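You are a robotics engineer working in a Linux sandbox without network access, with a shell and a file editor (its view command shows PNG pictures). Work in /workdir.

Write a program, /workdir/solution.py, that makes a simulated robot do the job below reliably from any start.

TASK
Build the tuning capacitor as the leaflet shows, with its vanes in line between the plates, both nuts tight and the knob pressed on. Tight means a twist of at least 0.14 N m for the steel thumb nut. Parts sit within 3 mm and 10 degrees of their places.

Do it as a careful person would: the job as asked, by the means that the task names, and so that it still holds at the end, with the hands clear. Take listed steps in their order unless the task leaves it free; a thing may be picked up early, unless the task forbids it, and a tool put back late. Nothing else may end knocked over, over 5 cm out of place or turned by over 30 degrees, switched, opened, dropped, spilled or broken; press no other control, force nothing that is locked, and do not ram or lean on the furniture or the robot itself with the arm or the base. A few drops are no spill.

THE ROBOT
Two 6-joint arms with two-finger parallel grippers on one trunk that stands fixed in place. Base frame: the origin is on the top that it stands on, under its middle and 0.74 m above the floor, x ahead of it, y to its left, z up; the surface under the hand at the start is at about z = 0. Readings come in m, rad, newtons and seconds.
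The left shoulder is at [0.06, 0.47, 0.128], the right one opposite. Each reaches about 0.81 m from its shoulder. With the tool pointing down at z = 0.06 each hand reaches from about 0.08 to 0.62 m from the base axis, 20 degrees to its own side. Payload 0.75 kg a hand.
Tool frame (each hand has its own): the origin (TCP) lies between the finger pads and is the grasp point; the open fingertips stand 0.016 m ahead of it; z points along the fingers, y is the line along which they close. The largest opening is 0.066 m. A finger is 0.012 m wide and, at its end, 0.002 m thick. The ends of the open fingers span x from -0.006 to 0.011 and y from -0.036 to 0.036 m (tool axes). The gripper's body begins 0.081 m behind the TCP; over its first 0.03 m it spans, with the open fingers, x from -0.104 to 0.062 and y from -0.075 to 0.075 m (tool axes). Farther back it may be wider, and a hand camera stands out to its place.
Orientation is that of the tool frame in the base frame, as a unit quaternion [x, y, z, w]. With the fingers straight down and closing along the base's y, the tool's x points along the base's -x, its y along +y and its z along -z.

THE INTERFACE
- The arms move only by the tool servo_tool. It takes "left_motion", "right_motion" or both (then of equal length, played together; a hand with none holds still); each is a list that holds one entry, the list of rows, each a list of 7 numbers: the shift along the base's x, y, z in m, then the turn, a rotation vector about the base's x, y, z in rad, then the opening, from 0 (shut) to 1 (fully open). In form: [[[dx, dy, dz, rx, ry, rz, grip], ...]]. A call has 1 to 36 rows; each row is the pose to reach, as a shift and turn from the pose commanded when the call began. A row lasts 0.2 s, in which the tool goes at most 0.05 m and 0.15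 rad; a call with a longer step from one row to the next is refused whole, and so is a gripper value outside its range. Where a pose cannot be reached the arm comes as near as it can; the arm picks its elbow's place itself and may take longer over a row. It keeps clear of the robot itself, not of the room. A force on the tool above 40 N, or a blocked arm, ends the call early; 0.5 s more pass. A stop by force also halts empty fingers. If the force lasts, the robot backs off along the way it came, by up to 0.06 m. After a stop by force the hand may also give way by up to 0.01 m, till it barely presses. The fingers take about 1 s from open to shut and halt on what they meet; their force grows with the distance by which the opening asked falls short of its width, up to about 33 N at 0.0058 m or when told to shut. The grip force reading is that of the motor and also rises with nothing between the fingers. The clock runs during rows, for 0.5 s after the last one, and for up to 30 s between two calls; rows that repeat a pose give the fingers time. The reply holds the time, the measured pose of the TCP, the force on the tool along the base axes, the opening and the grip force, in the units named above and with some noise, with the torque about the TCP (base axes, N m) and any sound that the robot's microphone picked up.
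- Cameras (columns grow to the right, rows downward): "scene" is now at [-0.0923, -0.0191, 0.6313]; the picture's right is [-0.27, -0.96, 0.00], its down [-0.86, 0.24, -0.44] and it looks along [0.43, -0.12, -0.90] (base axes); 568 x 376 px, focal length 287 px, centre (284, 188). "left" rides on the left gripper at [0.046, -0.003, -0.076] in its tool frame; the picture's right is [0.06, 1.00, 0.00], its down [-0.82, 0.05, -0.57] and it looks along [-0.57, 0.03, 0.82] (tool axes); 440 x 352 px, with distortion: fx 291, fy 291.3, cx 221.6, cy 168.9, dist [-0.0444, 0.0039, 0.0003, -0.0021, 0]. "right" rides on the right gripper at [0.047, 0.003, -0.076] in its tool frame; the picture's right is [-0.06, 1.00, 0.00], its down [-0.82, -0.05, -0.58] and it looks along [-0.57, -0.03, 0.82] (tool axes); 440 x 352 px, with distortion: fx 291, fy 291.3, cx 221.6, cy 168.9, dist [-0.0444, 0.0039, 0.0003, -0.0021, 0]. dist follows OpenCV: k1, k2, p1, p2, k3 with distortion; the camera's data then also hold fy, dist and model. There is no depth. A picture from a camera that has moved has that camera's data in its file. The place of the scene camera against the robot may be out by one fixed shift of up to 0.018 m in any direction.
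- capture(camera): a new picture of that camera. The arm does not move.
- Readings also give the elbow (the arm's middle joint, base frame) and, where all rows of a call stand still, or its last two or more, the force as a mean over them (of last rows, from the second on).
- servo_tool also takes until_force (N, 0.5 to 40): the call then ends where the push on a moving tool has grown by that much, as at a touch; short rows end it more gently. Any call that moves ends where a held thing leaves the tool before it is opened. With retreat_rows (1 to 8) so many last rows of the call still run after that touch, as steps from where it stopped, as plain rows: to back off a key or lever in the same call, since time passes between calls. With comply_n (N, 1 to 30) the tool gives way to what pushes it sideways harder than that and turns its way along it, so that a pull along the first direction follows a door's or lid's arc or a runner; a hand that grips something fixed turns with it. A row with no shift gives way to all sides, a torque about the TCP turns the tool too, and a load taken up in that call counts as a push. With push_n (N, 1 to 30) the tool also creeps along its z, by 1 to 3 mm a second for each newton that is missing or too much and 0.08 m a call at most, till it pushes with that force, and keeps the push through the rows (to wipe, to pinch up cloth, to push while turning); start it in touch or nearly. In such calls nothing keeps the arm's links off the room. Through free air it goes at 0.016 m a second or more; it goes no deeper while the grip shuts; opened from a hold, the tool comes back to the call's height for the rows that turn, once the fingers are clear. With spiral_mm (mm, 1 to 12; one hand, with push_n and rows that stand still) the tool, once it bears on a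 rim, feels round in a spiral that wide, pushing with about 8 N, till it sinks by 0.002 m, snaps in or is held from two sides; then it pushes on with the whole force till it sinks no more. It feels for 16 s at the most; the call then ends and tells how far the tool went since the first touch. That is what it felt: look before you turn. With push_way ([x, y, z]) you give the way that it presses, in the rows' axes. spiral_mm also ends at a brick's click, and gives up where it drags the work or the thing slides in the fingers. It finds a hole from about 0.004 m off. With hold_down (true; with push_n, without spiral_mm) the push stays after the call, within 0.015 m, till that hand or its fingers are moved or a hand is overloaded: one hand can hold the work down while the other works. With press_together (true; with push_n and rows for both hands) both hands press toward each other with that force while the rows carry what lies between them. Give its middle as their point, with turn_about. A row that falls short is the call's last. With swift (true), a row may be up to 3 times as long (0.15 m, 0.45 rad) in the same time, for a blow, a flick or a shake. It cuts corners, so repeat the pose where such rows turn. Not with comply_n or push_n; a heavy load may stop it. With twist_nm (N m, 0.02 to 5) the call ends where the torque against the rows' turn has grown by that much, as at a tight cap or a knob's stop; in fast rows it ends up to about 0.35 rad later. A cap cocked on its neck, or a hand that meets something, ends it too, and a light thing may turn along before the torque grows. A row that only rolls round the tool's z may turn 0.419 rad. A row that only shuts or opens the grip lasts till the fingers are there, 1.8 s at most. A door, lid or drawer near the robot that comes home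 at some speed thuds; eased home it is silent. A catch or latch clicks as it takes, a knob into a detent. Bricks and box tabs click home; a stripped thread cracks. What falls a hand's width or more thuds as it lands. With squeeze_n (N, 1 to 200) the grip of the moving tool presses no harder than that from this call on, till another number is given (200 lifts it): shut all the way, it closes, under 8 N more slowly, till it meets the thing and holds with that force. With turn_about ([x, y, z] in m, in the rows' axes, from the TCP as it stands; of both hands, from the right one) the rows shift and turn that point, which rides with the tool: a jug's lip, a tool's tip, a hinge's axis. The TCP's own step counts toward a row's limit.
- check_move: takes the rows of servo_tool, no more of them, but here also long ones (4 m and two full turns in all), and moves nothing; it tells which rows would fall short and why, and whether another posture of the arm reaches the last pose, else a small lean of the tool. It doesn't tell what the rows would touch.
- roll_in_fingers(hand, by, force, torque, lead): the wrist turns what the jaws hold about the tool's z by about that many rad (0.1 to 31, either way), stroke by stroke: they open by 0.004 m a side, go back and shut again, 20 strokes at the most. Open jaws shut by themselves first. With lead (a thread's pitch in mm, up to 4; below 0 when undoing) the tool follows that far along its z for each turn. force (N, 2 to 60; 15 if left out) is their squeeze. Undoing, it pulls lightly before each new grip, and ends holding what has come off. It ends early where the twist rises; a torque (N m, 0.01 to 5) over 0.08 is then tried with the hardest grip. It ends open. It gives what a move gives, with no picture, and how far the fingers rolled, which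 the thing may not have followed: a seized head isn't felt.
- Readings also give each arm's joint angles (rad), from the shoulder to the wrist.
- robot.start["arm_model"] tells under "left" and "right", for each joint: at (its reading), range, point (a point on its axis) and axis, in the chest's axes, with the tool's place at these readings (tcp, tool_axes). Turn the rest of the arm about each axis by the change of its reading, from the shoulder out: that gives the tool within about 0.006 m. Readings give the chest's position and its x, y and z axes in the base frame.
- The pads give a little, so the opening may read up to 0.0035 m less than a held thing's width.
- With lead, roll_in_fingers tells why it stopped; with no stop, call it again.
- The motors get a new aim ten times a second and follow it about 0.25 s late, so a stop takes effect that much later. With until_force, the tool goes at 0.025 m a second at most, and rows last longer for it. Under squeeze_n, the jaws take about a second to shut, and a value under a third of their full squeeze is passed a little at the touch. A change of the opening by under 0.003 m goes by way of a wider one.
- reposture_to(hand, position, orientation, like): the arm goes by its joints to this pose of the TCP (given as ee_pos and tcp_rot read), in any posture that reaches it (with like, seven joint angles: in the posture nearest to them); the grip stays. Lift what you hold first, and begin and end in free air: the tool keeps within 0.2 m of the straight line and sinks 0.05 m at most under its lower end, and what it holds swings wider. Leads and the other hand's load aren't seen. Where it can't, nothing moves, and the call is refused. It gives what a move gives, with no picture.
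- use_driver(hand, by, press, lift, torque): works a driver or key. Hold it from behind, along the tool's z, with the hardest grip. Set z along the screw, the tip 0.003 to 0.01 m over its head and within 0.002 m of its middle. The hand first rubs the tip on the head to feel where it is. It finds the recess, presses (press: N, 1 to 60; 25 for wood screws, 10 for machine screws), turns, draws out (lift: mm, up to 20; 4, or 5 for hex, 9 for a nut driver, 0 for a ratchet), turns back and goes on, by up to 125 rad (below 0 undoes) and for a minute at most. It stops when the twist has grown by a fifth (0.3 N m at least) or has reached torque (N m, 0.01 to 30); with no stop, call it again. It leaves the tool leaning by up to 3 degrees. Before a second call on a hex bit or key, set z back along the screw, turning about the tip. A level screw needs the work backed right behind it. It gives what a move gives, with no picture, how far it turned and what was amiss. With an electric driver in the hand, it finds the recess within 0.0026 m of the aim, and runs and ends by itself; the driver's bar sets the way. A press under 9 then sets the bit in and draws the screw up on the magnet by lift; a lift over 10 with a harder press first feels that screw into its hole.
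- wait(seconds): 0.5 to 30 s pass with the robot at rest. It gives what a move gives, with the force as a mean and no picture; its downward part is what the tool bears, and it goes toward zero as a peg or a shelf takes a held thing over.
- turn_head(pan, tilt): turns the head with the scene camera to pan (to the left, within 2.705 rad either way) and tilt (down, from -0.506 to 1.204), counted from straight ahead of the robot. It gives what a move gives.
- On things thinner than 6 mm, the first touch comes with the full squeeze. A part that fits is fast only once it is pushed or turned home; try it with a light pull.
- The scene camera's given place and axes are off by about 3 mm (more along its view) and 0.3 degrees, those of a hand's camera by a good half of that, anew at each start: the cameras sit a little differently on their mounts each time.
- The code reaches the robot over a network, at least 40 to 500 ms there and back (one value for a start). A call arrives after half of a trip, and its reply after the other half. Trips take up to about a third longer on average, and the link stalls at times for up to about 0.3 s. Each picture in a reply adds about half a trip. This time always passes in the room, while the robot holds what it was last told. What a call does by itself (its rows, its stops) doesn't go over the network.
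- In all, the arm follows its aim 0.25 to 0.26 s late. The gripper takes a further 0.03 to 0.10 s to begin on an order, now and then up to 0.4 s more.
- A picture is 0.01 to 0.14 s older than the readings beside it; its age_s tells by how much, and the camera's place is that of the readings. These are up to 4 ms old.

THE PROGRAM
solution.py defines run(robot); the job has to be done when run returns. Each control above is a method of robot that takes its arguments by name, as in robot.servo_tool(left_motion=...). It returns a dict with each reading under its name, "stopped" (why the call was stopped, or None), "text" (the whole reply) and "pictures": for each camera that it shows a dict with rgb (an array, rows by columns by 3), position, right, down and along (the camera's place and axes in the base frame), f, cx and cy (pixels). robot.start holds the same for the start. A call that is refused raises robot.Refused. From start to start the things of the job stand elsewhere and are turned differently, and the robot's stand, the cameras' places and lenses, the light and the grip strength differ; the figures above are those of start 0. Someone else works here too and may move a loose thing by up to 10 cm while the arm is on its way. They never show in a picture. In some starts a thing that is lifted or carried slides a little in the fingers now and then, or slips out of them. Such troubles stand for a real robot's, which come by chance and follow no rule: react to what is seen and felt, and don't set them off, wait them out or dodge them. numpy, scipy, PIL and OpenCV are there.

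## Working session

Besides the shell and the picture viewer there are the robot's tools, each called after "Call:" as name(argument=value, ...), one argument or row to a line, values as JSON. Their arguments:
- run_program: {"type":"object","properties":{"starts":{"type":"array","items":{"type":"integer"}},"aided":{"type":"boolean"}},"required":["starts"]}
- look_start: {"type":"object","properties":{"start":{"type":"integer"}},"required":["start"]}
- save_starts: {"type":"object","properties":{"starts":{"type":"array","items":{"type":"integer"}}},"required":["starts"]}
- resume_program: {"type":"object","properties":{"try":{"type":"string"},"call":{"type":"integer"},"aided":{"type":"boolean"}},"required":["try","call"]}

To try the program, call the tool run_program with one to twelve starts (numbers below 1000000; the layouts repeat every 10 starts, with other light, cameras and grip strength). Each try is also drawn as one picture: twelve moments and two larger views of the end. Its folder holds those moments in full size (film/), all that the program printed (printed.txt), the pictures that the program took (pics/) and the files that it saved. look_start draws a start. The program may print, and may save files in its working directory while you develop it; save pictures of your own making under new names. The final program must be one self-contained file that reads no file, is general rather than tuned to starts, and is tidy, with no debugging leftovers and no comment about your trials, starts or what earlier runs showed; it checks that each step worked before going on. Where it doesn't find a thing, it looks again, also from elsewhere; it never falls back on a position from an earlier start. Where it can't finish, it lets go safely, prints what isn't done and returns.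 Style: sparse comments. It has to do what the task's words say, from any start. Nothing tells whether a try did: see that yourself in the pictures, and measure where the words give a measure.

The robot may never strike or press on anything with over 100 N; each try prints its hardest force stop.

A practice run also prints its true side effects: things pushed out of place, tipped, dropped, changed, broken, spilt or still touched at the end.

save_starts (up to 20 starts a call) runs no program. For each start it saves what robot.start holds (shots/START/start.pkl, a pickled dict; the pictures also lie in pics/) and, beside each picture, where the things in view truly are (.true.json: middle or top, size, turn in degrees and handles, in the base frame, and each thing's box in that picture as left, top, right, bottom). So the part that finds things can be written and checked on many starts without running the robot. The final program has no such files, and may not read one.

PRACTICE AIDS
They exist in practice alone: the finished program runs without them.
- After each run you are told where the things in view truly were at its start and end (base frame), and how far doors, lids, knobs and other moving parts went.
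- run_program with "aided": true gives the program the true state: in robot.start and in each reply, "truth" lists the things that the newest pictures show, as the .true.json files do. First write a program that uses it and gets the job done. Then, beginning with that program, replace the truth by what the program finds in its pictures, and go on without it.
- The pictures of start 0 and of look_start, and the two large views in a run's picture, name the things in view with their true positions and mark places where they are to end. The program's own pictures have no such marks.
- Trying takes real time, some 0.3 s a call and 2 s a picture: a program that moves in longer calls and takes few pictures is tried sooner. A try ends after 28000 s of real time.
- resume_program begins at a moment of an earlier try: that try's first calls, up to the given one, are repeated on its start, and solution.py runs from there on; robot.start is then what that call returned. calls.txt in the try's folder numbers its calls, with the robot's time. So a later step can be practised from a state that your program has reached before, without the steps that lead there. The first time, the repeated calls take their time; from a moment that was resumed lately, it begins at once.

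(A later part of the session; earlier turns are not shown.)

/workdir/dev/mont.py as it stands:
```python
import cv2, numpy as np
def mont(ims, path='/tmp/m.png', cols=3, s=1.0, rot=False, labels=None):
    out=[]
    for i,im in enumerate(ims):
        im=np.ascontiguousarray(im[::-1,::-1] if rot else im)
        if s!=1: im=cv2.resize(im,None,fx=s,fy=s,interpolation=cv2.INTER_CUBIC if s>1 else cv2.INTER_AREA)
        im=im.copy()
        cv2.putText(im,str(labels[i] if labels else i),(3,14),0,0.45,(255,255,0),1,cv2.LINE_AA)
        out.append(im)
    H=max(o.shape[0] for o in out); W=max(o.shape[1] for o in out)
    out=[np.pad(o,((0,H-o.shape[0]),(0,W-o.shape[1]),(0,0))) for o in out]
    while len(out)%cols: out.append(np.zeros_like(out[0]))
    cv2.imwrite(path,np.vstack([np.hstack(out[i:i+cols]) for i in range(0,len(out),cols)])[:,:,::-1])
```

Call:
run_program(
  starts=[90,91,92,93,94,95,96,97,98,99,100,101],
  aided=false,
)

```text
start 90: the program ran to its end; ended at 1713 s after 1039 calls; force stops 0; side effects: none; picture: runs/024_start90/film.png
truly, at the start (base frame, m): square shaft middle [0.329, -0.192, 0.068], turned -90.0 degrees; fixed plate middle [0.1, 0.144, 0.02], turned -90.0 degrees; brass sleeve middle [0.373, -0.145, 0.016], turned 88.0 degrees; fixed plate middle [0.18, 0.144, 0.02], turned -90.0 degrees; brass sleeve middle [0.238, 0.047, 0.016], turned -110.0 degrees; brass sleeve middle [0.04, -0.229, 0.007], turned -177.0 degrees; fixed plate middle [0.259, 0.144, 0.02], turned -90.0 degrees; brass sleeve middle [0.291, 0.027, 0.016], turned 149.0 degrees; brass sleeve middle [0.131, -0.217, 0.016], turned -119.0 degrees; fixed plate middle [0.339, 0.144, 0.02], turned -90.0 degrees; brass sleeve middle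 [0.23, -0.394, 0.007], turned -46.0 degrees; brass sleeve middle [-0.002, -0.282, 0.007], turned -113.0 degrees; copper vane middle [0.109, -0.302, 0.017], turned -90.0 degrees; copper vane middle [0.197, -0.302, 0.017], turned -90.0 degrees; copper vane middle [0.285, -0.302, 0.017], turned -90.0 degrees; white end plate middle [0.322, -0.064, 0.022], turned -90.0 degrees
truly, at the end (base frame, m): square shaft middle [0.174, -0.066, 0.074], turned -180.0 degrees; fixed plate middle [0.207, -0.066, 0.04], turned -90.0 degrees; brass sleeve middle [0.201, -0.122, 0.064], turned -112.0 degrees; fixed plate middle [0.208, -0.066, 0.056], turned -90.0 degrees; fixed plate middle [0.207, -0.065, 0.072], turned -90.0 degrees; brass sleeve middle [0.201, -0.122, 0.048], turned -158.0 degrees; fixed plate middle [0.208, -0.067, 0.088], turned -91.0 degrees; copper vane middle [0.192, -0.066, 0.054], turned -90.0 degrees; copper vane middle [0.192, -0.066, 0.07], turned -90.0 degrees; copper vane middle [0.192, -0.066, 0.086], turned -90.0 degrees; white end plate middle [0.192, -0.066, 0.106], turned -91.0 degrees; steel thumb nut middle [0.201, -0.01, 0.116], turned 176.0 degrees; steel thumb nut middle [0.201, -0.122, 0.116], turned -102.0 degrees; tuning knob middle [0.174, -0.066, 0.127], turned -69.0 degrees; orange t-shirt middle [0.278, 0.398, 0.051], its own corners (two of the hem, then the upper outer ends) [[0.279, 0.484, 0.001], [0.25, 0.446, 0.002], [0.187, 0.32, 0.001], [0.208, 0.464, 0.001]], the middle of its top edge [0.241, 0.344, 0.077], 11% lying open; green t-shirt middle [0.328, -0.518, 0.042], its own corners (two of the hem, then the upper outer ends) [[0.292, -0.397, 0.002], [0.195, -0.551, 0.011], [0.265, -0.576, 0.011], [0.342, -0.465, 0.001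]], the middle of its top edge [0.277, -0.623, 0.008], 12% lying open
The capacitor is built.

start 91: the program ran to its end; ended at 1887 s after 1114 calls; force stops 0; side effects: none; picture: runs/024_start91/film.png
truly, at the start (base frame, m): square shaft middle [0.329, -0.192, 0.068], turned -90.0 degrees; fixed plate middle [0.099, 0.144, 0.02], turned -90.0 degrees; brass sleeve middle [0.305, -0.232, 0.016], turned -112.0 degrees; fixed plate middle [0.179, 0.144, 0.02], turned -90.0 degrees; fixed plate middle [0.259, 0.144, 0.02], turned -90.0 degrees; fixed plate middle [0.339, 0.144, 0.02], turned -90.0 degrees; brass sleeve middle [0.394, -0.326, 0.006], turned -83.0 degrees; brass sleeve middle [0.36, -0.163, 0.016], turned 39.0 degrees; copper vane middle [0.109, -0.302, 0.017], turned -90.0 degrees; copper vane middle [0.197, -0.302, 0.017], turned -90.0 degrees; copper vane middle [0.285, -0.302, 0.017], turned -90.0 degrees; white end plate middle [0.322, -0.064, 0.022], turned -90.0 degrees; steel thumb nut middle [0.095, 0.006, 0.016], turned -90.0 degrees; steel thumb nut middle [0.095, -0.054, 0.016], turned -90.0 degrees; tuning knob middle [0.095, -0.119, 0.021], turned -90.0 degrees; capacitor foot middle [0.191, -0.064, 0.067], turned -90.0 degrees
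truly, at the end (base frame, m): square shaft middle [0.175, -0.064, 0.074], turned 178.0 degrees; fixed plate middle [0.208, -0.065, 0.04], turned -90.0 degrees; brass sleeve middle [0.202, -0.12, 0.048], turned 67.0 degrees; fixed plate middle [0.208, -0.065, 0.056], turned -91.0 degrees; brass sleeve middle [0.202, -0.008, 0.096], turned 68.0 degrees; brass sleeve middle [0.202, -0.12, 0.064], turned 114.0 degrees; fixed plate middle [0.208, -0.065, 0.072], turned -90.0 degrees; fixed plate middle [0.209, -0.065, 0.088], turned -90.0 degrees; brass sleeve middle [0.202, -0.12, 0.096], turned -18.0 degrees; copper vane middle [0.192, -0.065, 0.054], turned -92.0 degrees; copper vane middle [0.193, -0.065, 0.086], turned -92.0 degrees; copper vane middle [0.193, -0.065, 0.07], turned -92.0 degrees; white end plate middle [0.192, -0.065, 0.106], turned -90.0 degrees; steel thumb nut middle [0.202, -0.008, 0.116], turned 179.0 degrees; steel thumb nut middle [0.202, -0.12, 0.116], turned -119.0 degrees; tuning knob middle [0.175, -0.064, 0.127], turned -63.0 degrees
the vane slipped out of the fingers
The capacitor is built.

start 92: the program ran to its end; ended at 1583 s after 1011 calls; force stops 0; side effects: none; picture: runs/024_start92/film.png
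truly, at the start (base frame, m): square shaft middle [0.329, -0.192, 0.068], turned -90.0 degrees; fixed plate middle [0.099, 0.144, 0.02], turned -90.0 degrees; brass sleeve middle [0.045, -0.208, 0.007], turned -85.0 degrees; brass sleeve middle [0.025, -0.252, 0.007], turned 171.0 degrees; fixed plate middle [0.179, 0.144, 0.02], turned -90.0 degrees; brass sleeve middle [-0.018, -0.205, 0.007], turned -175.0 degrees; brass sleeve middle [0.045, -0.287, 0.007], turned 61.0 degrees; fixed plate middle [0.259, 0.144, 0.02], turned -90.0 degrees; brass sleeve middle [0.087, -0.167, 0.016], turned -137.0 degrees; brass sleeve middle [0.293, 0.028, 0.016], turned -16.0 degrees; fixed plate middle [0.339, 0.144, 0.02], turned -90.0 degrees; brass sleeve middle [-0.037, -0.294, 0.007], turned 71.0 degrees; brass sleeve middle [0.351, -0.331, 0.016], turned 120.0 degrees; copper vane middle [0.109, -0.302, 0.017], turned -90.0 degrees; copper vane middle [0.197, -0.302, 0.017], turned -90.0 degrees; copper vane middle [0.285, -0.302, 0.017], turned -90.0 degrees
truly, at the end (base frame, m): square shaft middle [0.174, -0.065, 0.074], turned 180.0 degrees; fixed plate middle [0.208, -0.065, 0.04], turned -90.0 degrees; brass sleeve middle [0.202, -0.121, 0.096], turned 143.0 degrees; fixed plate middle [0.208, -0.065, 0.056], turned -90.0 degrees; fixed plate middle [0.208, -0.065, 0.072], turned -90.0 degrees; fixed plate middle [0.208, -0.065, 0.088], turned -90.0 degrees; brass sleeve middle [0.201, -0.121, 0.048], turned -46.0 degrees; copper vane middle [0.192, -0.066, 0.054], turned -90.0 degrees; copper vane middle [0.192, -0.066, 0.07], turned -90.0 degrees; copper vane middle [0.192, -0.065, 0.086], turned -90.0 degrees; white end plate middle [0.192, -0.065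, 0.106], turned -90.0 degrees; steel thumb nut middle [0.202, -0.009, 0.116], turned 159.0 degrees; steel thumb nut middle [0.201, -0.121, 0.116], turned 89.0 degrees; tuning knob middle [0.175, -0.066, 0.127], turned -63.0 degrees; orange t-shirt middle [0.278, 0.398, 0.051], its own corners (two of the hem, then the upper outer ends) [[0.279, 0.484, 0.001], [0.25, 0.446, 0.002], [0.187, 0.32, 0.001], [0.207, 0.464, 0.001]], the middle of its top edge [0.241, 0.344, 0.077], 11% lying open; green t-shirt middle [0.329, -0.518, 0.042], its own corners (two of the hem, then the upper outer ends) [[0.293, -0.397, 0.002], [0.195, -0.551, 0.011], [0.266, -0.576, 0.011], [0.343, -0.464, 0.001]], the middle of its top edge [0.277, -0.623, 0.008], 12% lying open
The capacitor is built.

start 93: the program ran to its end; ended at 1618 s after 1066 calls; force stops 0; side effects: none; picture: runs/024_start93/film.png
truly, at the start (base frame, m): square shaft middle [0.329, -0.192, 0.068], turned -90.0 degrees; fixed plate middle [0.099, 0.144, 0.02], turned -90.0 degrees; brass sleeve middle [0.171, 0.042, 0.016], turned -89.0 degrees; brass sleeve middle [0.237, -0.384, 0.007], turned -133.0 degrees; fixed plate middle [0.179, 0.144, 0.02], turned -90.0 degrees; brass sleeve middle [-0.031, 0.1, 0.007], turned -94.0 degrees; brass sleeve middle [0.372, -0.155, 0.016], turned 138.0 degrees; fixed plate middle [0.259, 0.144, 0.02], turned -90.0 degrees; brass sleeve middle [0.325, -0.221, 0.016], turned -3.0 degrees; brass sleeve middle [0.108, -0.211, 0.016], turned -135.0 degrees; fixed plate middle [0.339, 0.144, 0.02], turned -90.0 degrees; brass sleeve middle [0.016, -0.182, 0.007], turned -66.0 degrees; brass sleeve middle [0.378, -0.249, 0.016], turned 103.0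 degrees; copper vane middle [0.109, -0.302, 0.017], turned -90.0 degrees; copper vane middle [0.197, -0.302, 0.017], turned -90.0 degrees; copper vane middle [0.285, -0.302, 0.017], turned -90.0 degrees
truly, at the end (base frame, m): square shaft middle [0.174, -0.065, 0.074], turned -179.0 degrees; fixed plate middle [0.208, -0.065, 0.04], turned -90.0 degrees; fixed plate middle [0.208, -0.065, 0.056], turned -90.0 degrees; brass sleeve middle [0.202, -0.009, 0.096], turned -69.0 degrees; fixed plate middle [0.208, -0.065, 0.072], turned -90.0 degrees; brass sleeve middle [0.201, -0.121, 0.064], turned -139.0 degrees; fixed plate middle [0.208, -0.065, 0.088], turned -90.0 degrees; brass sleeve middle [0.201, -0.121, 0.048], turned -68.0 degrees; copper vane middle [0.192, -0.064, 0.055], turned -90.0 degrees; copper vane middle [0.192, -0.065, 0.071], turned -90.0 degrees; copper vane middle [0.192, -0.065, 0.087], turned -91.0 degrees; white end plate middle [0.192, -0.065, 0.106], turned -90.0 degrees; steel thumb nut middle [0.202, -0.009, 0.116], turned -18.0 degrees; steel thumb nut middle [0.201, -0.121, 0.116], turned -107.0 degrees; tuning knob middle [0.175, -0.065, 0.127], turned -59.0 degrees; orange t-shirt middle [0.278, 0.398, 0.051], its own corners (two of the hem, then the upper outer ends) [[0.279, 0.484, 0.001], [0.25, 0.446, 0.002], [0.187, 0.32, 0.001], [0.207, 0.464, 0.001]], the middle of its top edge [0.241, 0.344, 0.077], 11% lying open
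The capacitor is built.

start 94: the program ran to its end; ended at 2080 s after 1125 calls; force stops 0; side effects: none; picture: runs/024_start94/film.png
truly, at the start (base frame, m): square shaft middle [0.329, -0.192, 0.068], turned -90.0 degrees; fixed plate middle [0.099, 0.144, 0.02], turned -90.0 degrees; brass sleeve middle [0.187, -0.439, 0.007], turned -146.0 degrees; brass sleeve middle [0.049, -0.219, 0.007], turned -91.0 degrees; fixed plate middle [0.179, 0.144, 0.02], turned -90.0 degrees; brass sleeve middle [0.341, -0.255, 0.016], turned -33.0 degrees; brass sleeve middle [0.357, -0.341, 0.016], turned 109.0 degrees; fixed plate middle [0.259, 0.144, 0.02], turned -90.0 degrees; brass sleeve middle [0.396, -0.307, 0.007], turned 150.0 degrees; brass sleeve middle [0.028, -0.304, 0.007], turned 96.0 degrees; fixed plate middle [0.339, 0.144, 0.02], turned -90.0 degrees; brass sleeve middle [-0.02, -0.124, 0.007], turned -61.0 degrees; brass sleeve middle [0.04, -0.247, 0.007], turned 174.0 degrees; copper vane middle [0.109, -0.302, 0.017], turned -90.0 degrees; copper vane middle [0.197, -0.302, 0.017], turned -90.0 degrees; copper vane middle [0.285, -0.302, 0.017], turned -90.0 degrees
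truly, at the end (base frame, m): square shaft middle [0.174, -0.065, 0.074], turned 179.0 degrees; fixed plate middle [0.209, -0.066, 0.04], turned -90.0 degrees; brass sleeve middle [0.202, -0.121, 0.064], turned -173.0 degrees; fixed plate middle [0.209, -0.065, 0.056], turned -90.0 degrees; brass sleeve middle [0.202, -0.121, 0.048], turned -24.0 degrees; fixed plate middle [0.208, -0.065, 0.072], turned -90.0 degrees; brass sleeve middle [0.202, -0.121, 0.096], turned 21.0 degrees; fixed plate middle [0.209, -0.065, 0.088], turned -90.0 degrees; brass sleeve middle [0.202, -0.009, 0.096], turned 101.0 degrees; copper vane middle [0.192, -0.066, 0.054], turned -91.0 degrees; copper vane middle [0.192, -0.066, 0.07], turned -91.0 degrees; copper vane middle [0.193, -0.066, 0.086], turned -91.0 degrees; white end plate middle [0.192, -0.065, 0.106], turned -91.0 degrees; steel thumb nut middle [0.202, -0.009, 0.116], turned -123.0 degrees; steel thumb nut middle [0.202, -0.121, 0.116], turned 174.0 degrees; tuning knob middle [0.175, -0.066, 0.127], turned -62.0 degrees
The capacitor is built.

start 95: the program ran to its end; ended at 1828 s after 1076 calls; force stops 0; side effects: none; picture: runs/024_start95/film.png
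truly, at the start (base frame, m): square shaft middle [0.329, -0.192, 0.068], turned -90.0 degrees; fixed plate middle [0.099, 0.144, 0.02], turned -90.0 degrees; brass sleeve middle [-0.002, -0.295, 0.007], turned 46.0 degrees; fixed plate middle [0.179, 0.144, 0.02], turned -90.0 degrees; brass sleeve middle [0.388, -0.328, 0.007], turned 171.0 degrees; brass sleeve middle [0.04, -0.237, 0.007], turned -136.0 degrees; fixed plate middle [0.259, 0.144, 0.02], turned -90.0 degrees; brass sleeve middle [0.041, -0.272, 0.007], turned -90.0 degrees; brass sleeve middle [0.294, -0.218, 0.016], turned 42.0 degrees; fixed plate middle [0.339, 0.144, 0.02], turned -90.0 degrees; brass sleeve middle [0.302, -0.154, 0.016], turned -25.0 degrees; brass sleeve middle [0.137, -0.182, 0.016], turned 133.0 degrees; copper vane middle [0.109, -0.302, 0.017], turned -90.0 degrees; copper vane middle [0.197, -0.302, 0.017], turned -90.0 degrees; copper vane middle [0.285, -0.302, 0.017], turned -90.0 degrees; white end plate middle [0.322, -0.064, 0.022], turned -90.0 degrees
truly, at the end (base frame, m): square shaft middle [0.174, -0.064, 0.074], turned 180.0 degrees; fixed plate middle [0.208, -0.064, 0.04], turned -90.0 degrees; fixed plate middle [0.209, -0.065, 0.056], turned -90.0 degrees; fixed plate middle [0.208, -0.064, 0.072], turned -90.0 degrees; brass sleeve middle [0.202, -0.12, 0.096], turned 158.0 degrees; brass sleeve middle [0.202, -0.12, 0.048], turned -113.0 degrees; fixed plate middle [0.208, -0.064, 0.088], turned -90.0 degrees; copper vane middle [0.192, -0.064, 0.054], turned -90.0 degrees; copper vane middle [0.192, -0.064, 0.07], turned -90.0 degrees; copper vane middle [0.192, -0.064, 0.086], turned -90.0 degrees; white end plate middle [0.192, -0.063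, 0.106], turned -90.0 degrees; steel thumb nut middle [0.202, -0.008, 0.116], turned -164.0 degrees; steel thumb nut middle [0.201, -0.12, 0.116], turned -105.0 degrees; tuning knob middle [0.175, -0.064, 0.127], turned 69.0 degrees; orange t-shirt middle [0.278, 0.398, 0.051], its own corners (two of the hem, then the upper outer ends) [[0.279, 0.484, 0.001], [0.25, 0.446, 0.002], [0.187, 0.32, 0.001], [0.208, 0.464, 0.001]], the middle of its top edge [0.241, 0.344, 0.077], 11% lying open; green t-shirt middle [0.328, -0.518, 0.042], its own corners (two of the hem, then the upper outer ends) [[0.292, -0.397, 0.002], [0.195, -0.551, 0.011], [0.265, -0.576, 0.011], [0.342, -0.465, 0.001]], the middle of its top edge [0.277, -0.623, 0.008], 12% lying open
The capacitor is built.

start 96: the program ran to its end; ended at 1723 s after 1069 calls; force stops 0; side effects: none; picture: runs/024_start96/film.png
truly, at the start (base frame, m): square shaft middle [0.329, -0.192, 0.068], turned -90.0 degrees; fixed plate middle [0.099, 0.144, 0.02], turned -90.0 degrees; brass sleeve middle [0.362, -0.167, 0.016], turned -97.0 degrees; brass sleeve middle [0.155, -0.195, 0.016], turned 67.0 degrees; fixed plate middle [0.179, 0.144, 0.02], turned -90.0 degrees; brass sleeve middle [0.4, -0.238, 0.007], turned -94.0 degrees; brass sleeve middle [0.277, -0.216, 0.016], turned 79.0 degrees; fixed plate middle [0.259, 0.144, 0.02], turned -90.0 degrees; brass sleeve middle [0.376, -0.321, 0.016], turned 87.0 degrees; brass sleeve middle [0.339, -0.315, 0.016], turned -54.0 degrees; fixed plate middle [0.339, 0.144, 0.02], turned -90.0 degrees; brass sleeve middle [0.094, 0.044, 0.016], turned -151.0 degrees; brass sleeve middle [0.047, -0.142, 0.007], turned 101.0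 degrees; copper vane middle [0.109, -0.302, 0.017], turned -90.0 degrees; copper vane middle [0.197, -0.302, 0.017], turned -90.0 degrees; copper vane middle [0.285, -0.302, 0.017], turned -90.0 degrees
truly, at the end (base frame, m): square shaft middle [0.174, -0.066, 0.074], turned 179.0 degrees; fixed plate middle [0.208, -0.067, 0.04], turned -90.0 degrees; brass sleeve middle [0.202, -0.01, 0.08], turned 8.0 degrees; fixed plate middle [0.207, -0.067, 0.056], turned -90.0 degrees; brass sleeve middle [0.201, -0.122, 0.08], turned -67.0 degrees; fixed plate middle [0.208, -0.066, 0.072], turned -90.0 degrees; brass sleeve middle [0.201, -0.122, 0.048], turned -84.0 degrees; brass sleeve middle [0.201, -0.122, 0.064], turned 141.0 degrees; fixed plate middle [0.208, -0.067, 0.088], turned -90.0 degrees; copper vane middle [0.192, -0.067, 0.054], turned -91.0 degrees; copper vane middle [0.192, -0.067, 0.07], turned -91.0 degrees; copper vane middle [0.192, -0.067, 0.086], turned -91.0 degrees; white end plate middle [0.192, -0.067, 0.106], turned -91.0 degrees; steel thumb nut middle [0.201, -0.01, 0.116], turned 150.0 degrees; steel thumb nut middle [0.201, -0.122, 0.116], turned -122.0 degrees; tuning knob middle [0.174, -0.066, 0.127], turned -61.0 degrees
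The capacitor is built.

start 97: the program ran to its end; ended at 1919 s after 1063 calls; force stops 1, the hardest at 48 N; side effects: none; picture: runs/024_start97/film.png
truly, at the start (base frame, m): square shaft middle [0.329, -0.192, 0.068], turned -90.0 degrees; fixed plate middle [0.099, 0.144, 0.02], turned -90.0 degrees; brass sleeve middle [0.314, 0.026, 0.016], turned 162.0 degrees; fixed plate middle [0.179, 0.144, 0.02], turned -90.0 degrees; brass sleeve middle [0.396, -0.036, 0.006], turned -79.0 degrees; fixed plate middle [0.259, 0.144, 0.02], turned -90.0 degrees; brass sleeve middle [0.274, -0.173, 0.016], turned -30.0 degrees; fixed plate middle [0.339, 0.144, 0.02], turned -90.0 degrees; brass sleeve middle [0.336, -0.281, 0.016], turned -21.0 degrees; copper vane middle [0.109, -0.302, 0.017], turned -90.0 degrees; copper vane middle [0.197, -0.302, 0.017], turned -90.0 degrees; copper vane middle [0.285, -0.302, 0.017], turned -90.0 degrees; white end plate middle [0.322, -0.064, 0.022], turned -90.0 degrees; steel thumb nut middle [0.105, 0.013, 0.016], turned 157.0 degrees; steel thumb nut middle [0.095, -0.054, 0.016], turned -90.0 degrees; tuning knob middle [0.095, -0.119, 0.021], turned -90.0 degrees
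truly, at the end (base frame, m): square shaft middle [0.174, -0.065, 0.074], turned 179.0 degrees; fixed plate middle [0.208, -0.065, 0.04], turned -90.0 degrees; brass sleeve middle [0.202, -0.121, 0.064], turned -167.0 degrees; fixed plate middle [0.208, -0.065, 0.056], turned -90.0 degrees; brass sleeve middle [0.202, -0.009, 0.096], turned 67.0 degrees; fixed plate middle [0.209, -0.065, 0.072], turned -90.0 degrees; fixed plate middle [0.208, -0.065, 0.088], turned -90.0 degrees; brass sleeve middle [0.201, -0.12, 0.048], turned 157.0 degrees; copper vane middle [0.192, -0.065, 0.054], turned -91.0 degrees; copper vane middle [0.192, -0.065, 0.07], turned -91.0 degrees; copper vane middle [0.192, -0.065, 0.086], turned -91.0 degrees; white end plate middle [0.192, -0.065, 0.106], turned -91.0 degrees; steel thumb nut middle [0.202, -0.009, 0.116], turned 16.0 degrees; steel thumb nut middle [0.202, -0.121, 0.116], turned -138.0 degrees; tuning knob middle [0.175, -0.065, 0.127], turned -68.0 degrees; orange t-shirt middle [0.278, 0.398, 0.051], its own corners (two of the hem, then the upper outer ends) [[0.279, 0.484, 0.001], [0.25, 0.446, 0.002], [0.187, 0.32, 0.001], [0.207, 0.464, 0.001]], the middle of its top edge [0.241, 0.344, 0.077], 11% lying open
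the right arm did not arrive: stopped in row 5 (right hand): the force on the tool passed its limit at 48 N (the readings are from after the stop); the commanded pose is now the measured one
the end plate slipped out of the fingers
The capacitor is built.

start 98: the program ran to its end; ended at 2054 s after 1083 calls; force stops 0; side effects: none; picture: runs/024_start98/film.png
truly, at the start (base frame, m): square shaft middle [0.329, -0.192, 0.068], turned -90.0 degrees; fixed plate middle [0.099, 0.144, 0.02], turned -90.0 degrees; brass sleeve middle [0.126, 0.055, 0.016], turned 69.0 degrees; brass sleeve middle [0.177, 0.046, 0.016], turned -122.0 degrees; fixed plate middle [0.179, 0.144, 0.02], turned -90.0 degrees; brass sleeve middle [0.275, 0.048, 0.016], turned -3.0 degrees; brass sleeve middle [-0.007, -0.076, 0.007], turned 8.0 degrees; fixed plate middle [0.259, 0.144, 0.02], turned -90.0 degrees; brass sleeve middle [0.307, 0.05, 0.016], turned -170.0 degrees; brass sleeve middle [0.319, -0.226, 0.016], turned -85.0 degrees; fixed plate middle [0.339, 0.144, 0.02], turned -90.0 degrees; brass sleeve middle [-0.008, -0.286, 0.007], turned -94.0 degrees; brass sleeve middle [0.133, -0.172, 0.016], turned 40.0 degrees; copper vane middle [0.11, -0.28, 0.017], turned -3.0 degrees; copper vane middle [0.197, -0.302, 0.017], turned -90.0 degrees; copper vane middle [0.285, -0.302, 0.017], turned -90.0 degrees
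truly, at the end (base frame, m): square shaft middle [0.174, -0.064, 0.074], turned 180.0 degrees; fixed plate middle [0.208, -0.065, 0.04], turned -90.0 degrees; fixed plate middle [0.209, -0.065, 0.056], turned -90.0 degrees; brass sleeve middle [0.202, -0.008, 0.096], turned 113.0 degrees; fixed plate middle [0.209, -0.065, 0.072], turned -90.0 degrees; brass sleeve middle [0.202, -0.12, 0.048], turned 124.0 degrees; fixed plate middle [0.209, -0.065, 0.088], turned -90.0 degrees; brass sleeve middle [0.202, -0.12, 0.064], turned 39.0 degrees; copper vane middle [0.192, -0.065, 0.054], turned -90.0 degrees; copper vane middle [0.192, -0.065, 0.07], turned -90.0 degrees; copper vane middle [0.193, -0.065, 0.086], turned -90.0 degrees; white end plate middle [0.192, -0.065, 0.106], turned -90.0 degrees; steel thumb nut middle [0.202, -0.008, 0.116], turned -174.0 degrees; steel thumb nut middle [0.202, -0.12, 0.116], turned -105.0 degrees; tuning knob middle [0.175, -0.065, 0.127], turned -61.0 degrees; orange t-shirt middle [0.278, 0.398, 0.051], its own corners (two of the hem, then the upper outer ends) [[0.279, 0.484, 0.001], [0.25, 0.446, 0.002], [0.187, 0.32, 0.001], [0.208, 0.464, 0.001]], the middle of its top edge [0.241, 0.344, 0.077], 11% lying open
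The capacitor is built.

start 99: the program ran to its end; ended at 1670 s after 1064 calls; force stops 0; side effects: none; picture: runs/024_start99/film.png
truly, at the start (base frame, m): square shaft middle [0.329, -0.192, 0.068], turned -90.0 degrees; fixed plate middle [0.099, 0.144, 0.02], turned -90.0 degrees; brass sleeve middle [0.232, -0.201, 0.016], turned 24.0 degrees; brass sleeve middle [0.042, -0.137, 0.007], turned -159.0 degrees; fixed plate middle [0.179, 0.144, 0.02], turned -90.0 degrees; brass sleeve middle [0.371, -0.263, 0.016], turned 45.0 degrees; brass sleeve middle [0.303, -0.234, 0.016], turned -127.0 degrees; fixed plate middle [0.259, 0.144, 0.02], turned -90.0 degrees; brass sleeve middle [0.04, -0.242, 0.007], turned -166.0 degrees; brass sleeve middle [-0.028, -0.111, 0.007], turned -7.0 degrees; fixed plate middle [0.339, 0.144, 0.02], turned -90.0 degrees; brass sleeve middle [0.044, -0.18, 0.007], turned 82.0 degrees; brass sleeve middle [0.367, -0.313, 0.016], turned -113.0 degrees; copper vane middle [0.109, -0.302, 0.017], turned -90.0 degrees; copper vane middle [0.197, -0.302, 0.017], turned -90.0 degrees; copper vane middle [0.285, -0.302, 0.017], turned -90.0 degrees
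truly, at the end (base frame, m): square shaft middle [0.174, -0.065, 0.074], turned 179.0 degrees; fixed plate middle [0.208, -0.066, 0.04], turned -90.0 degrees; fixed plate middle [0.208, -0.065, 0.056], turned -90.0 degrees; brass sleeve middle [0.201, -0.122, 0.064], turned -162.0 degrees; fixed plate middle [0.208, -0.066, 0.072], turned -90.0 degrees; fixed plate middle [0.208, -0.066, 0.088], turned -90.0 degrees; brass sleeve middle [0.201, -0.121, 0.048], turned 54.0 degrees; copper vane middle [0.192, -0.066, 0.054], turned -91.0 degrees; copper vane middle [0.192, -0.066, 0.07], turned -91.0 degrees; copper vane middle [0.192, -0.066, 0.086], turned -91.0 degrees; white end plate middle [0.192, -0.066, 0.106], turned -91.0 degrees; steel thumb nut middle [0.201, -0.009, 0.116], turned -170.0 degrees; steel thumb nut middle [0.201, -0.121, 0.116], turned -116.0 degrees; tuning knob middle [0.174, -0.065, 0.127], turned -64.0 degrees; orange t-shirt middle [0.278, 0.398, 0.051], its own corners (two of the hem, then the upper outer ends) [[0.279, 0.484, 0.001], [0.25, 0.446, 0.002], [0.187, 0.32, 0.001], [0.207, 0.464, 0.001]], the middle of its top edge [0.241, 0.344, 0.077], 11% lying open; green t-shirt middle [0.329, -0.518, 0.042], its own corners (two of the hem, then the upper outer ends) [[0.293, -0.397, 0.002], [0.195, -0.551, 0.011], [0.266, -0.576, 0.011], [0.343, -0.464, 0.001]], the middle of its top edge [0.277, -0.623, 0.008], 12% lying open
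The capacitor is built.

start 100: the program ran to its end; ended at 1913 s after 1028 calls; force stops 0; side effects: none; picture: runs/024_start100/film.png
truly, at the start (base frame, m): square shaft middle [0.329, -0.192, 0.068], turned -90.0 degrees; fixed plate middle [0.1, 0.144, 0.02], turned -90.0 degrees; brass sleeve middle [0.373, -0.145, 0.016], turned 88.0 degrees; brass sleeve middle [0.197, -0.206, 0.016], turned 6.0 degrees; fixed plate middle [0.18, 0.144, 0.02], turned -90.0 degrees; brass sleeve middle [0.238, 0.047, 0.016], turned -110.0 degrees; brass sleeve middle [0.04, -0.229, 0.007], turned -177.0 degrees; fixed plate middle [0.259, 0.144, 0.02], turned -90.0 degrees; brass sleeve middle [0.291, 0.027, 0.016], turned 149.0 degrees; brass sleeve middle [0.131, -0.217, 0.016], turned -119.0 degrees; fixed plate middle [0.339, 0.144, 0.02], turned -90.0 degrees; brass sleeve middle [0.23, -0.394, 0.007], turned -46.0 degrees; brass sleeve middle [-0.002, -0.282, 0.007], turned -113.0 degrees; copper vane middle [0.109, -0.302, 0.017], turned -90.0 degrees; copper vane middle [0.197, -0.302, 0.017], turned -90.0 degrees; copper vane middle [0.285, -0.302, 0.017], turned -90.0 degrees
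truly, at the end (base frame, m): square shaft middle [0.174, -0.065, 0.074], turned 179.0 degrees; fixed plate middle [0.208, -0.065, 0.04], turned -90.0 degrees; brass sleeve middle [0.201, -0.121, 0.064], turned -157.0 degrees; fixed plate middle [0.208, -0.065, 0.056], turned -90.0 degrees; fixed plate middle [0.208, -0.065, 0.072], turned -90.0 degrees; brass sleeve middle [0.202, -0.121, 0.048], turned -116.0 degrees; fixed plate middle [0.208, -0.065, 0.088], turned -90.0 degrees; copper vane middle [0.192, -0.065, 0.054], turned -91.0 degrees; copper vane middle [0.192, -0.065, 0.07], turned -91.0 degrees; copper vane middle [0.192, -0.065, 0.086], turned -91.0 degrees; white end plate middle [0.192, -0.065, 0.106], turned -90.0 degrees; steel thumb nut middle [0.202, -0.009, 0.116], turned 166.0 degrees; steel thumb nut middle [0.201, -0.121, 0.116], turned -105.0 degrees; tuning knob middle [0.175, -0.065, 0.127], turned -62.0 degrees; orange t-shirt middle [0.278, 0.398, 0.051], its own corners (two of the hem, then the upper outer ends) [[0.279, 0.484, 0.001], [0.25, 0.446, 0.002], [0.187, 0.32, 0.001], [0.208, 0.464, 0.001]], the middle of its top edge [0.241, 0.344, 0.077], 11% lying open; green t-shirt middle [0.328, -0.518, 0.042], its own corners (two of the hem, then the upper outer ends) [[0.292, -0.397, 0.002], [0.195, -0.551, 0.011], [0.265, -0.576, 0.011], [0.342, -0.465, 0.001]], the middle of its top edge [0.277, -0.623, 0.008], 12% lying open
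The capacitor is built.

start 101: the program ran to its end; ended at 1621 s after 1062 calls; force stops 0; side effects: none; picture: runs/024_start101/film.png
truly, at the start (base frame, m): square shaft middle [0.329, -0.192, 0.068], turned -90.0 degrees; fixed plate middle [0.099, 0.144, 0.02], turned -90.0 degrees; brass sleeve middle [0.305, -0.232, 0.016], turned -112.0 degrees; brass sleeve middle [0.244, -0.384, 0.007], turned 177.0 degrees; fixed plate middle [0.179, 0.144, 0.02], turned -90.0 degrees; fixed plate middle [0.259, 0.144, 0.02], turned -90.0 degrees; fixed plate middle [0.339, 0.144, 0.02], turned -90.0 degrees; brass sleeve middle [0.393, -0.326, 0.006], turned -84.0 degrees; brass sleeve middle [0.36, -0.163, 0.016], turned 39.0 degrees; copper vane middle [0.109, -0.302, 0.017], turned -90.0 degrees; copper vane middle [0.197, -0.302, 0.017], turned -90.0 degrees; copper vane middle [0.285, -0.302, 0.017], turned -90.0 degrees; white end plate middle [0.322, -0.064, 0.022], turned -90.0 degrees; steel thumb nut middle [0.095, 0.006, 0.016], turned -90.0 degrees; steel thumb nut middle [0.095, -0.054, 0.016], turned -90.0 degrees; tuning knob middle [0.095, -0.119, 0.021], turned -90.0 degrees
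truly, at the end (base frame, m): square shaft middle [0.174, -0.065, 0.074], turned -179.0 degrees; fixed plate middle [0.207, -0.065, 0.04], turned -90.0 degrees; brass sleeve middle [0.201, -0.121, 0.064], turned 80.0 degrees; fixed plate middle [0.208, -0.066, 0.056], turned -90.0 degrees; brass sleeve middle [0.202, -0.009, 0.096], turned 75.0 degrees; brass sleeve middle [0.201, -0.121, 0.048], turned 89.0 degrees; fixed plate middle [0.207, -0.064, 0.072], turned -90.0 degrees; fixed plate middle [0.208, -0.064, 0.088], turned -90.0 degrees; brass sleeve middle [0.201, -0.121, 0.096], turned 111.0 degrees; copper vane middle [0.192, -0.065, 0.054], turned -89.0 degrees; copper vane middle [0.192, -0.064, 0.07], turned -89.0 degrees; copper vane middle [0.192, -0.064, 0.086], turned -89.0 degrees; white end plate middle [0.192, -0.064, 0.106], turned -90.0 degrees; steel thumb nut middle [0.202, -0.009, 0.116], turned 165.0 degrees; steel thumb nut middle [0.201, -0.121, 0.116], turned -113.0 degrees; tuning knob middle [0.175, -0.064, 0.127], turned -62.0 degrees
The capacitor is built.
```

```bash
cd /workdir && md5sum solution.py /tmp/solution_024.py && ls runs/024_start97 runs/024_start97/film | head -40 && for s in 91 97; do echo == $s; cat runs/024_start$s/printed.txt; done; head -c 1500 runs/024_start97/calls.txt; grep -n -i "stop\|heard\|thud\|click" runs/024_start97/calls.txt | head -20
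```

```text
96d57c79e410ace1402671578972d82f  solution.py
96d57c79e410ace1402671578972d82f  /tmp/solution_024.py
runs/024_start97:
calls.txt
film
film.png
pics
printed.txt
solution.py

runs/024_start97/film:
00_0s.png
01_58s.png
02_137s.png
03_196s.png
04_311s.png
05_487s.png
06_744s.png
07_956s.png
08_1129s.png
09_1318s.png
10_1630s.png
11_1919s.png
== 91
the vane slipped out of the fingers
The capacitor is built.
== 97
the right arm did not arrive: stopped in row 5 (right hand): the force on the tool passed its limit at 48 N (the readings are from after the stop); the commanded pose is now the measured one
the end plate slipped out of the fingers
The capacitor is built.
1 4.4 s servo_tool
2 4.7 s capture
3 8.6 s servo_tool
4 8.9 s capture
5 10.8 s turn_head
6 11.2 s capture
7 21.7 s servo_tool
8 22.0 s capture
9 26.4 s servo_tool
10 26.7 s capture
11 34.6 s servo_tool
12 34.9 s capture
13 39.5 s servo_tool
14 39.9 s capture
15 44.0 s servo_tool
16 44.3 s capture
17 49.9 s servo_tool
18 53.6 s servo_tool
19 54.0 s capture
20 58.4 s servo_tool
21 58.7 s capture
22 66.7 s servo_tool
23 67.0 s capture
24 71.7 s servo_tool
25 72.0 s capture
26 75.8 s servo_tool
27 76.1 s capture
28 80.0 s turn_head
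29 84.2 s servo_tool
30 84.5 s capture
31 113.0 s check_move
32 113.5 s check_move
33 117.4 s servo_tool
34 117.7 s capture
35 118.4 s check_move
36 120.6 s servo_tool
37 120.9 s capture
38 121.7 s check_move
39 122.0 s check_move
40 124.2 s servo_tool
41 124.5 s capture
42 126.5 s servo_tool
43 126.8 s capture
44 128.9 s servo_tool
45 131.2 s servo_tool
46 133.4 s servo_tool
47 134.6 s servo_tool
48 134.9 s capture
49 137.3 s servo_tool
50 139.6 s servo_tool
51 140.2 s check_move
52 145.9 s servo_tool
53 146.2 s capture
54 149.8 s servo_tool
55 150.1 s capture
56 152.3 s servo_tool
57 153.8 s servo_tool
58 155.2 s servo_tool
59 156.7 s servo_tool
60 158.1 s servo_tool
61 160.1 s servo_tool
62 160.4 s capture
63 162.6 s servo_tool
64 163.0 s capture
65 164.8 s servo_tool
66 166.8 s servo_tool
67 167.2 s check_move
68 169.9 s servo_tool
69 170.2 s capture
70 175.6 s servo_tool
71 176.0 s check_move
72 176.4 s check_move
73 180.5 s servo_tool
74 180.8 s 
```

View /workdir/runs/024_start97/film.png

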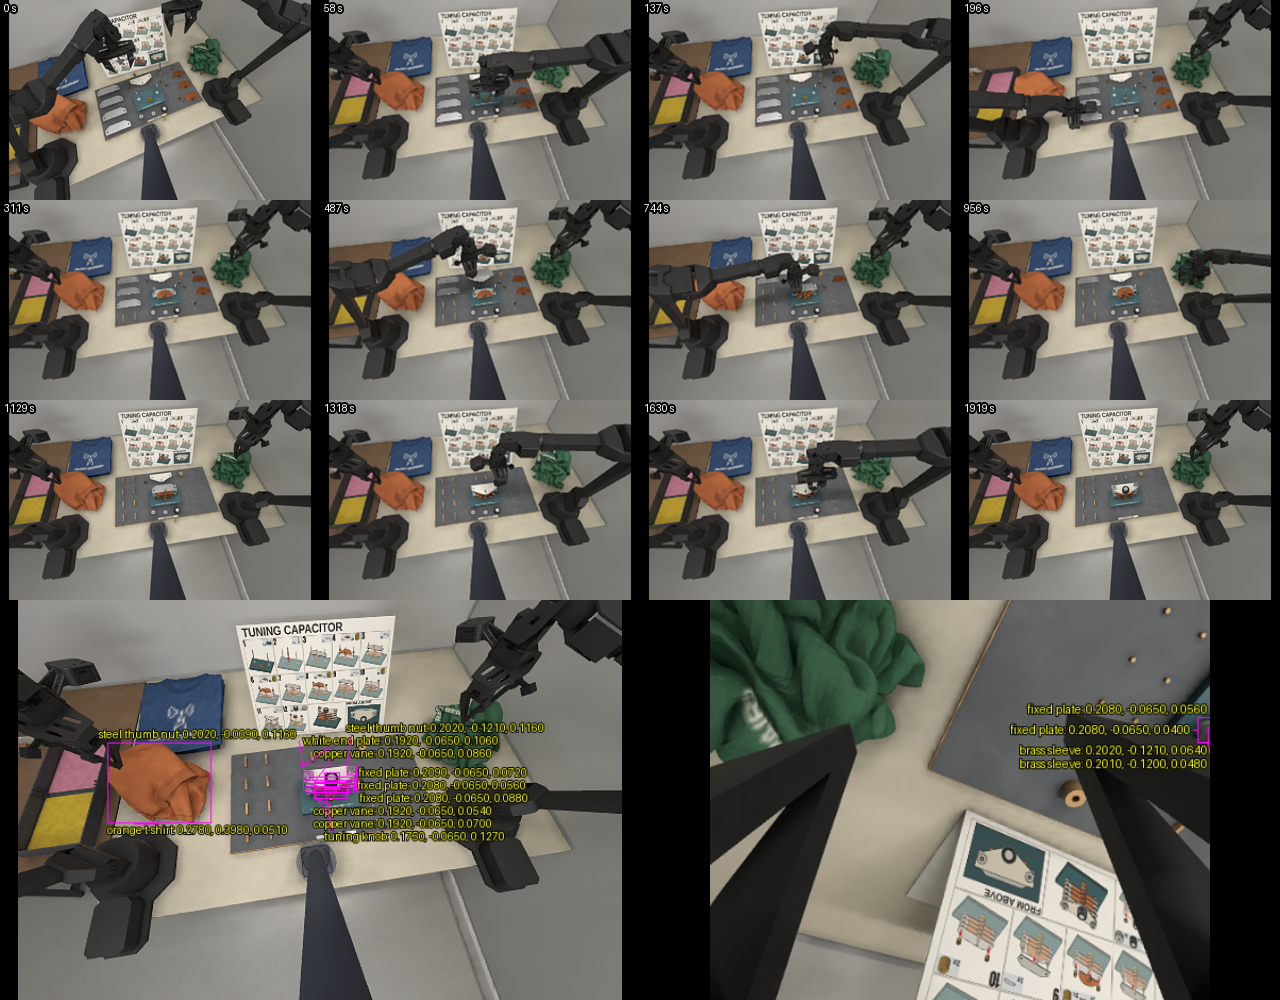

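```bash
cd /workdir && cat dev/show.py; for s in 97 91; do ls runs/024_start$s/pics | grep png | wc -l; ls runs/024_start$s/pics | grep 'scene.png' | tr '\n' ' '; echo; done; ls runs/024_start97/pics | head -8; cat runs/024_start97/pics/$(ls runs/024_start97/pics | grep 'right.json' | sed -n 40p)
```

```text
exec(open('/workdir/dev/tools.py').read())
a=sys.argv; show(a[1],[int(x) for x in a[2].split(',')],float(a[3]) if len(a)>3 else 1.2,int(a[4]) if len(a)>4 else 3, len(a)<6)
282
000_scene.png 007_scene.png 040_scene.png 594_scene.png 709_scene.png 
294
000_scene.png 007_scene.png 039_scene.png 528_scene.png 768_scene.png 798_scene.png 
000_left.json
000_left.png
000_right.json
000_right.png
000_scene.json
000_scene.png
002_left.json
002_left.png
{"position": [0.0635, -0.3311, 0.1251], "right": [-0.7049, 0.7064, -0.0646], "down": [0.5466, 0.599, 0.5851], "along": [0.452, 0.3772, -0.8084], "f": 291.0, "cx": 221.6, "cy": 168.9, "fy": 291.3, "dist": [-0.0444, 0.0039, 0.0003, -0.0021, 0], "model": "radial", "age_s": 0.019}
```

```bash
cd /workdir && ls runs/024_start97/pics | grep png | awk -F_ '$1>=565 && $1<=730' | tr '\n' ' '; echo; ls runs/024_start91/pics | grep png | awk -F_ '($1>=505 && $1<=560)||($1>=745&&$1<=810)' | tr '\n' ' '; echo; grep -n "def show" -A22 dev/tools.py
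```

```text
565_right.png 567_right.png 573_right.png 577_right.png 580_right.png 584_right.png 586_right.png 594_scene.png 597_right.png 601_right.png 604_right.png 608_right.png 611_right.png 616_right.png 620_right.png 622_right.png 627_right.png 629_right.png 631_right.png 636_right.png 641_left.png 645_left.png 649_left.png 651_left.png 655_left.png 659_left.png 661_left.png 667_left.png 669_left.png 671_left.png 676_left.png 682_right.png 685_right.png 689_right.png 691_right.png 697_right.png 709_scene.png 713_left.png 716_left.png 720_left.png 722_left.png 726_left.png 
509_right.png 512_right.png 517_right.png 519_right.png 523_right.png 528_scene.png 531_right.png 535_right.png 538_right.png 543_right.png 545_right.png 552_right.png 556_right.png 558_right.png 746_right.png 750_right.png 753_right.png 757_right.png 768_scene.png 772_right.png 775_right.png 779_right.png 781_right.png 786_right.png 798_scene.png 802_right.png 805_right.png 809_right.png 
65:def show(run,ids,s=1.5,cols=3,marks=True):
66-    D=load(run) if isinstance(run,str) else run; ims=[]
67-    for i in ids:
68-        d=D['views'][i]; im=(255*(cv2.imdecode(d['png'],1)/255.)**.8).astype(np.uint8)
69-        im=cv2.resize(im,None,fx=s,fy=s,interpolation=cv2.INTER_CUBIC)
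70-        for F in d['fits'] if marks else ():
71-            for p in F['uv']: cv2.circle(im,tuple(int(x) for x in np.rint((p+.5)*s-.5)),0 if s<2.5 else 1,(255,0,255) if F['label']=='held' else (0,255,0),-1)
72-        cv2.putText(im,'v%d %s'%(i,d['tag']),(5,16),0,.55,(255,255,0),1); ims.append(im)
73-    h=max(i.shape[0] for i in ims); w=max(i.shape[1] for i in ims)
74-    ims=[np.pad(i,((0,h-i.shape[0]),(0,w-i.shape[1]),(0,0))) for i in ims]; ims+=[ims[0]*0]*(-len(ims)%cols)
75-    cv2.imwrite('/tmp/m.png',np.vstack([np.hstack(ims[k:k+cols]) for k in range(0,len(ims),cols)])[...,::-1])
```

```bash
cd /workdir && cat > dev/pics.py <<'E'
import sys,glob,cv2,numpy as np
run,ids,cols=sys.argv[1],sys.argv[2].split(','),int(sys.argv[3]); out=sys.argv[4] if len(sys.argv)>4 else '/tmp/m.png'
ims=[]
for i in ids:
    f=sorted(glob.glob('/workdir/runs/%s/pics/%03d_*.png'%(run,int(i))))[0]
    im=cv2.resize(cv2.imread(f),(440,352)); cv2.putText(im,f.split('/')[-1],(5,16),0,.55,(0,255,255),1); ims.append(im)
ims+=[ims[0]*0]*(-len(ims)%cols)
cv2.imwrite(out,np.vstack([np.hstack(ims[k:k+cols]) for k in range(0,len(ims),cols)]))
E
python3 dev/pics.py 024_start97 573,577,580,584,586,594,597,601,604 3 /tmp/a.png; sed -n '584,596p;695,712p' runs/024_start97/calls.txt | tr '\n' ';'; python3 dev/pics.py 024_start97 682,685,689,691,697,709,713,716,726 3 /tmp/b.png; python3 dev/pics.py 024_start91 512,517,519,523,528,531 3 /tmp/c.png
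```

```text
584 989.7 s servo_tool;585 991.8 s servo_tool;586 992.2 s check_move;587 994.8 s servo_tool;588 995.1 s capture;589 1001.9 s servo_tool;590 1002.2 s check_move;591 1002.6 s check_move;592 1006.5 s servo_tool;593 1006.9 s capture;594 1008.1 s check_move;595 1010.4 s servo_tool;596 1010.7 s capture;695 1203.5 s servo_tool;696 1204.0 s check_move;697 1206.6 s servo_tool;698 1206.9 s capture;699 1212.8 s servo_tool;700 1213.1 s check_move;701 1213.5 s check_move;702 1219.8 s servo_tool;703 1220.2 s capture;704 1220.9 s check_move;705 1224.1 s servo_tool;706 1224.5 s capture;707 1226.4 s check_move;708 1226.8 s check_move;709 1230.2 s servo_tool;710 1230.5 s capture;711 1232.4 s servo_tool;712 1232.7 s capture;
```

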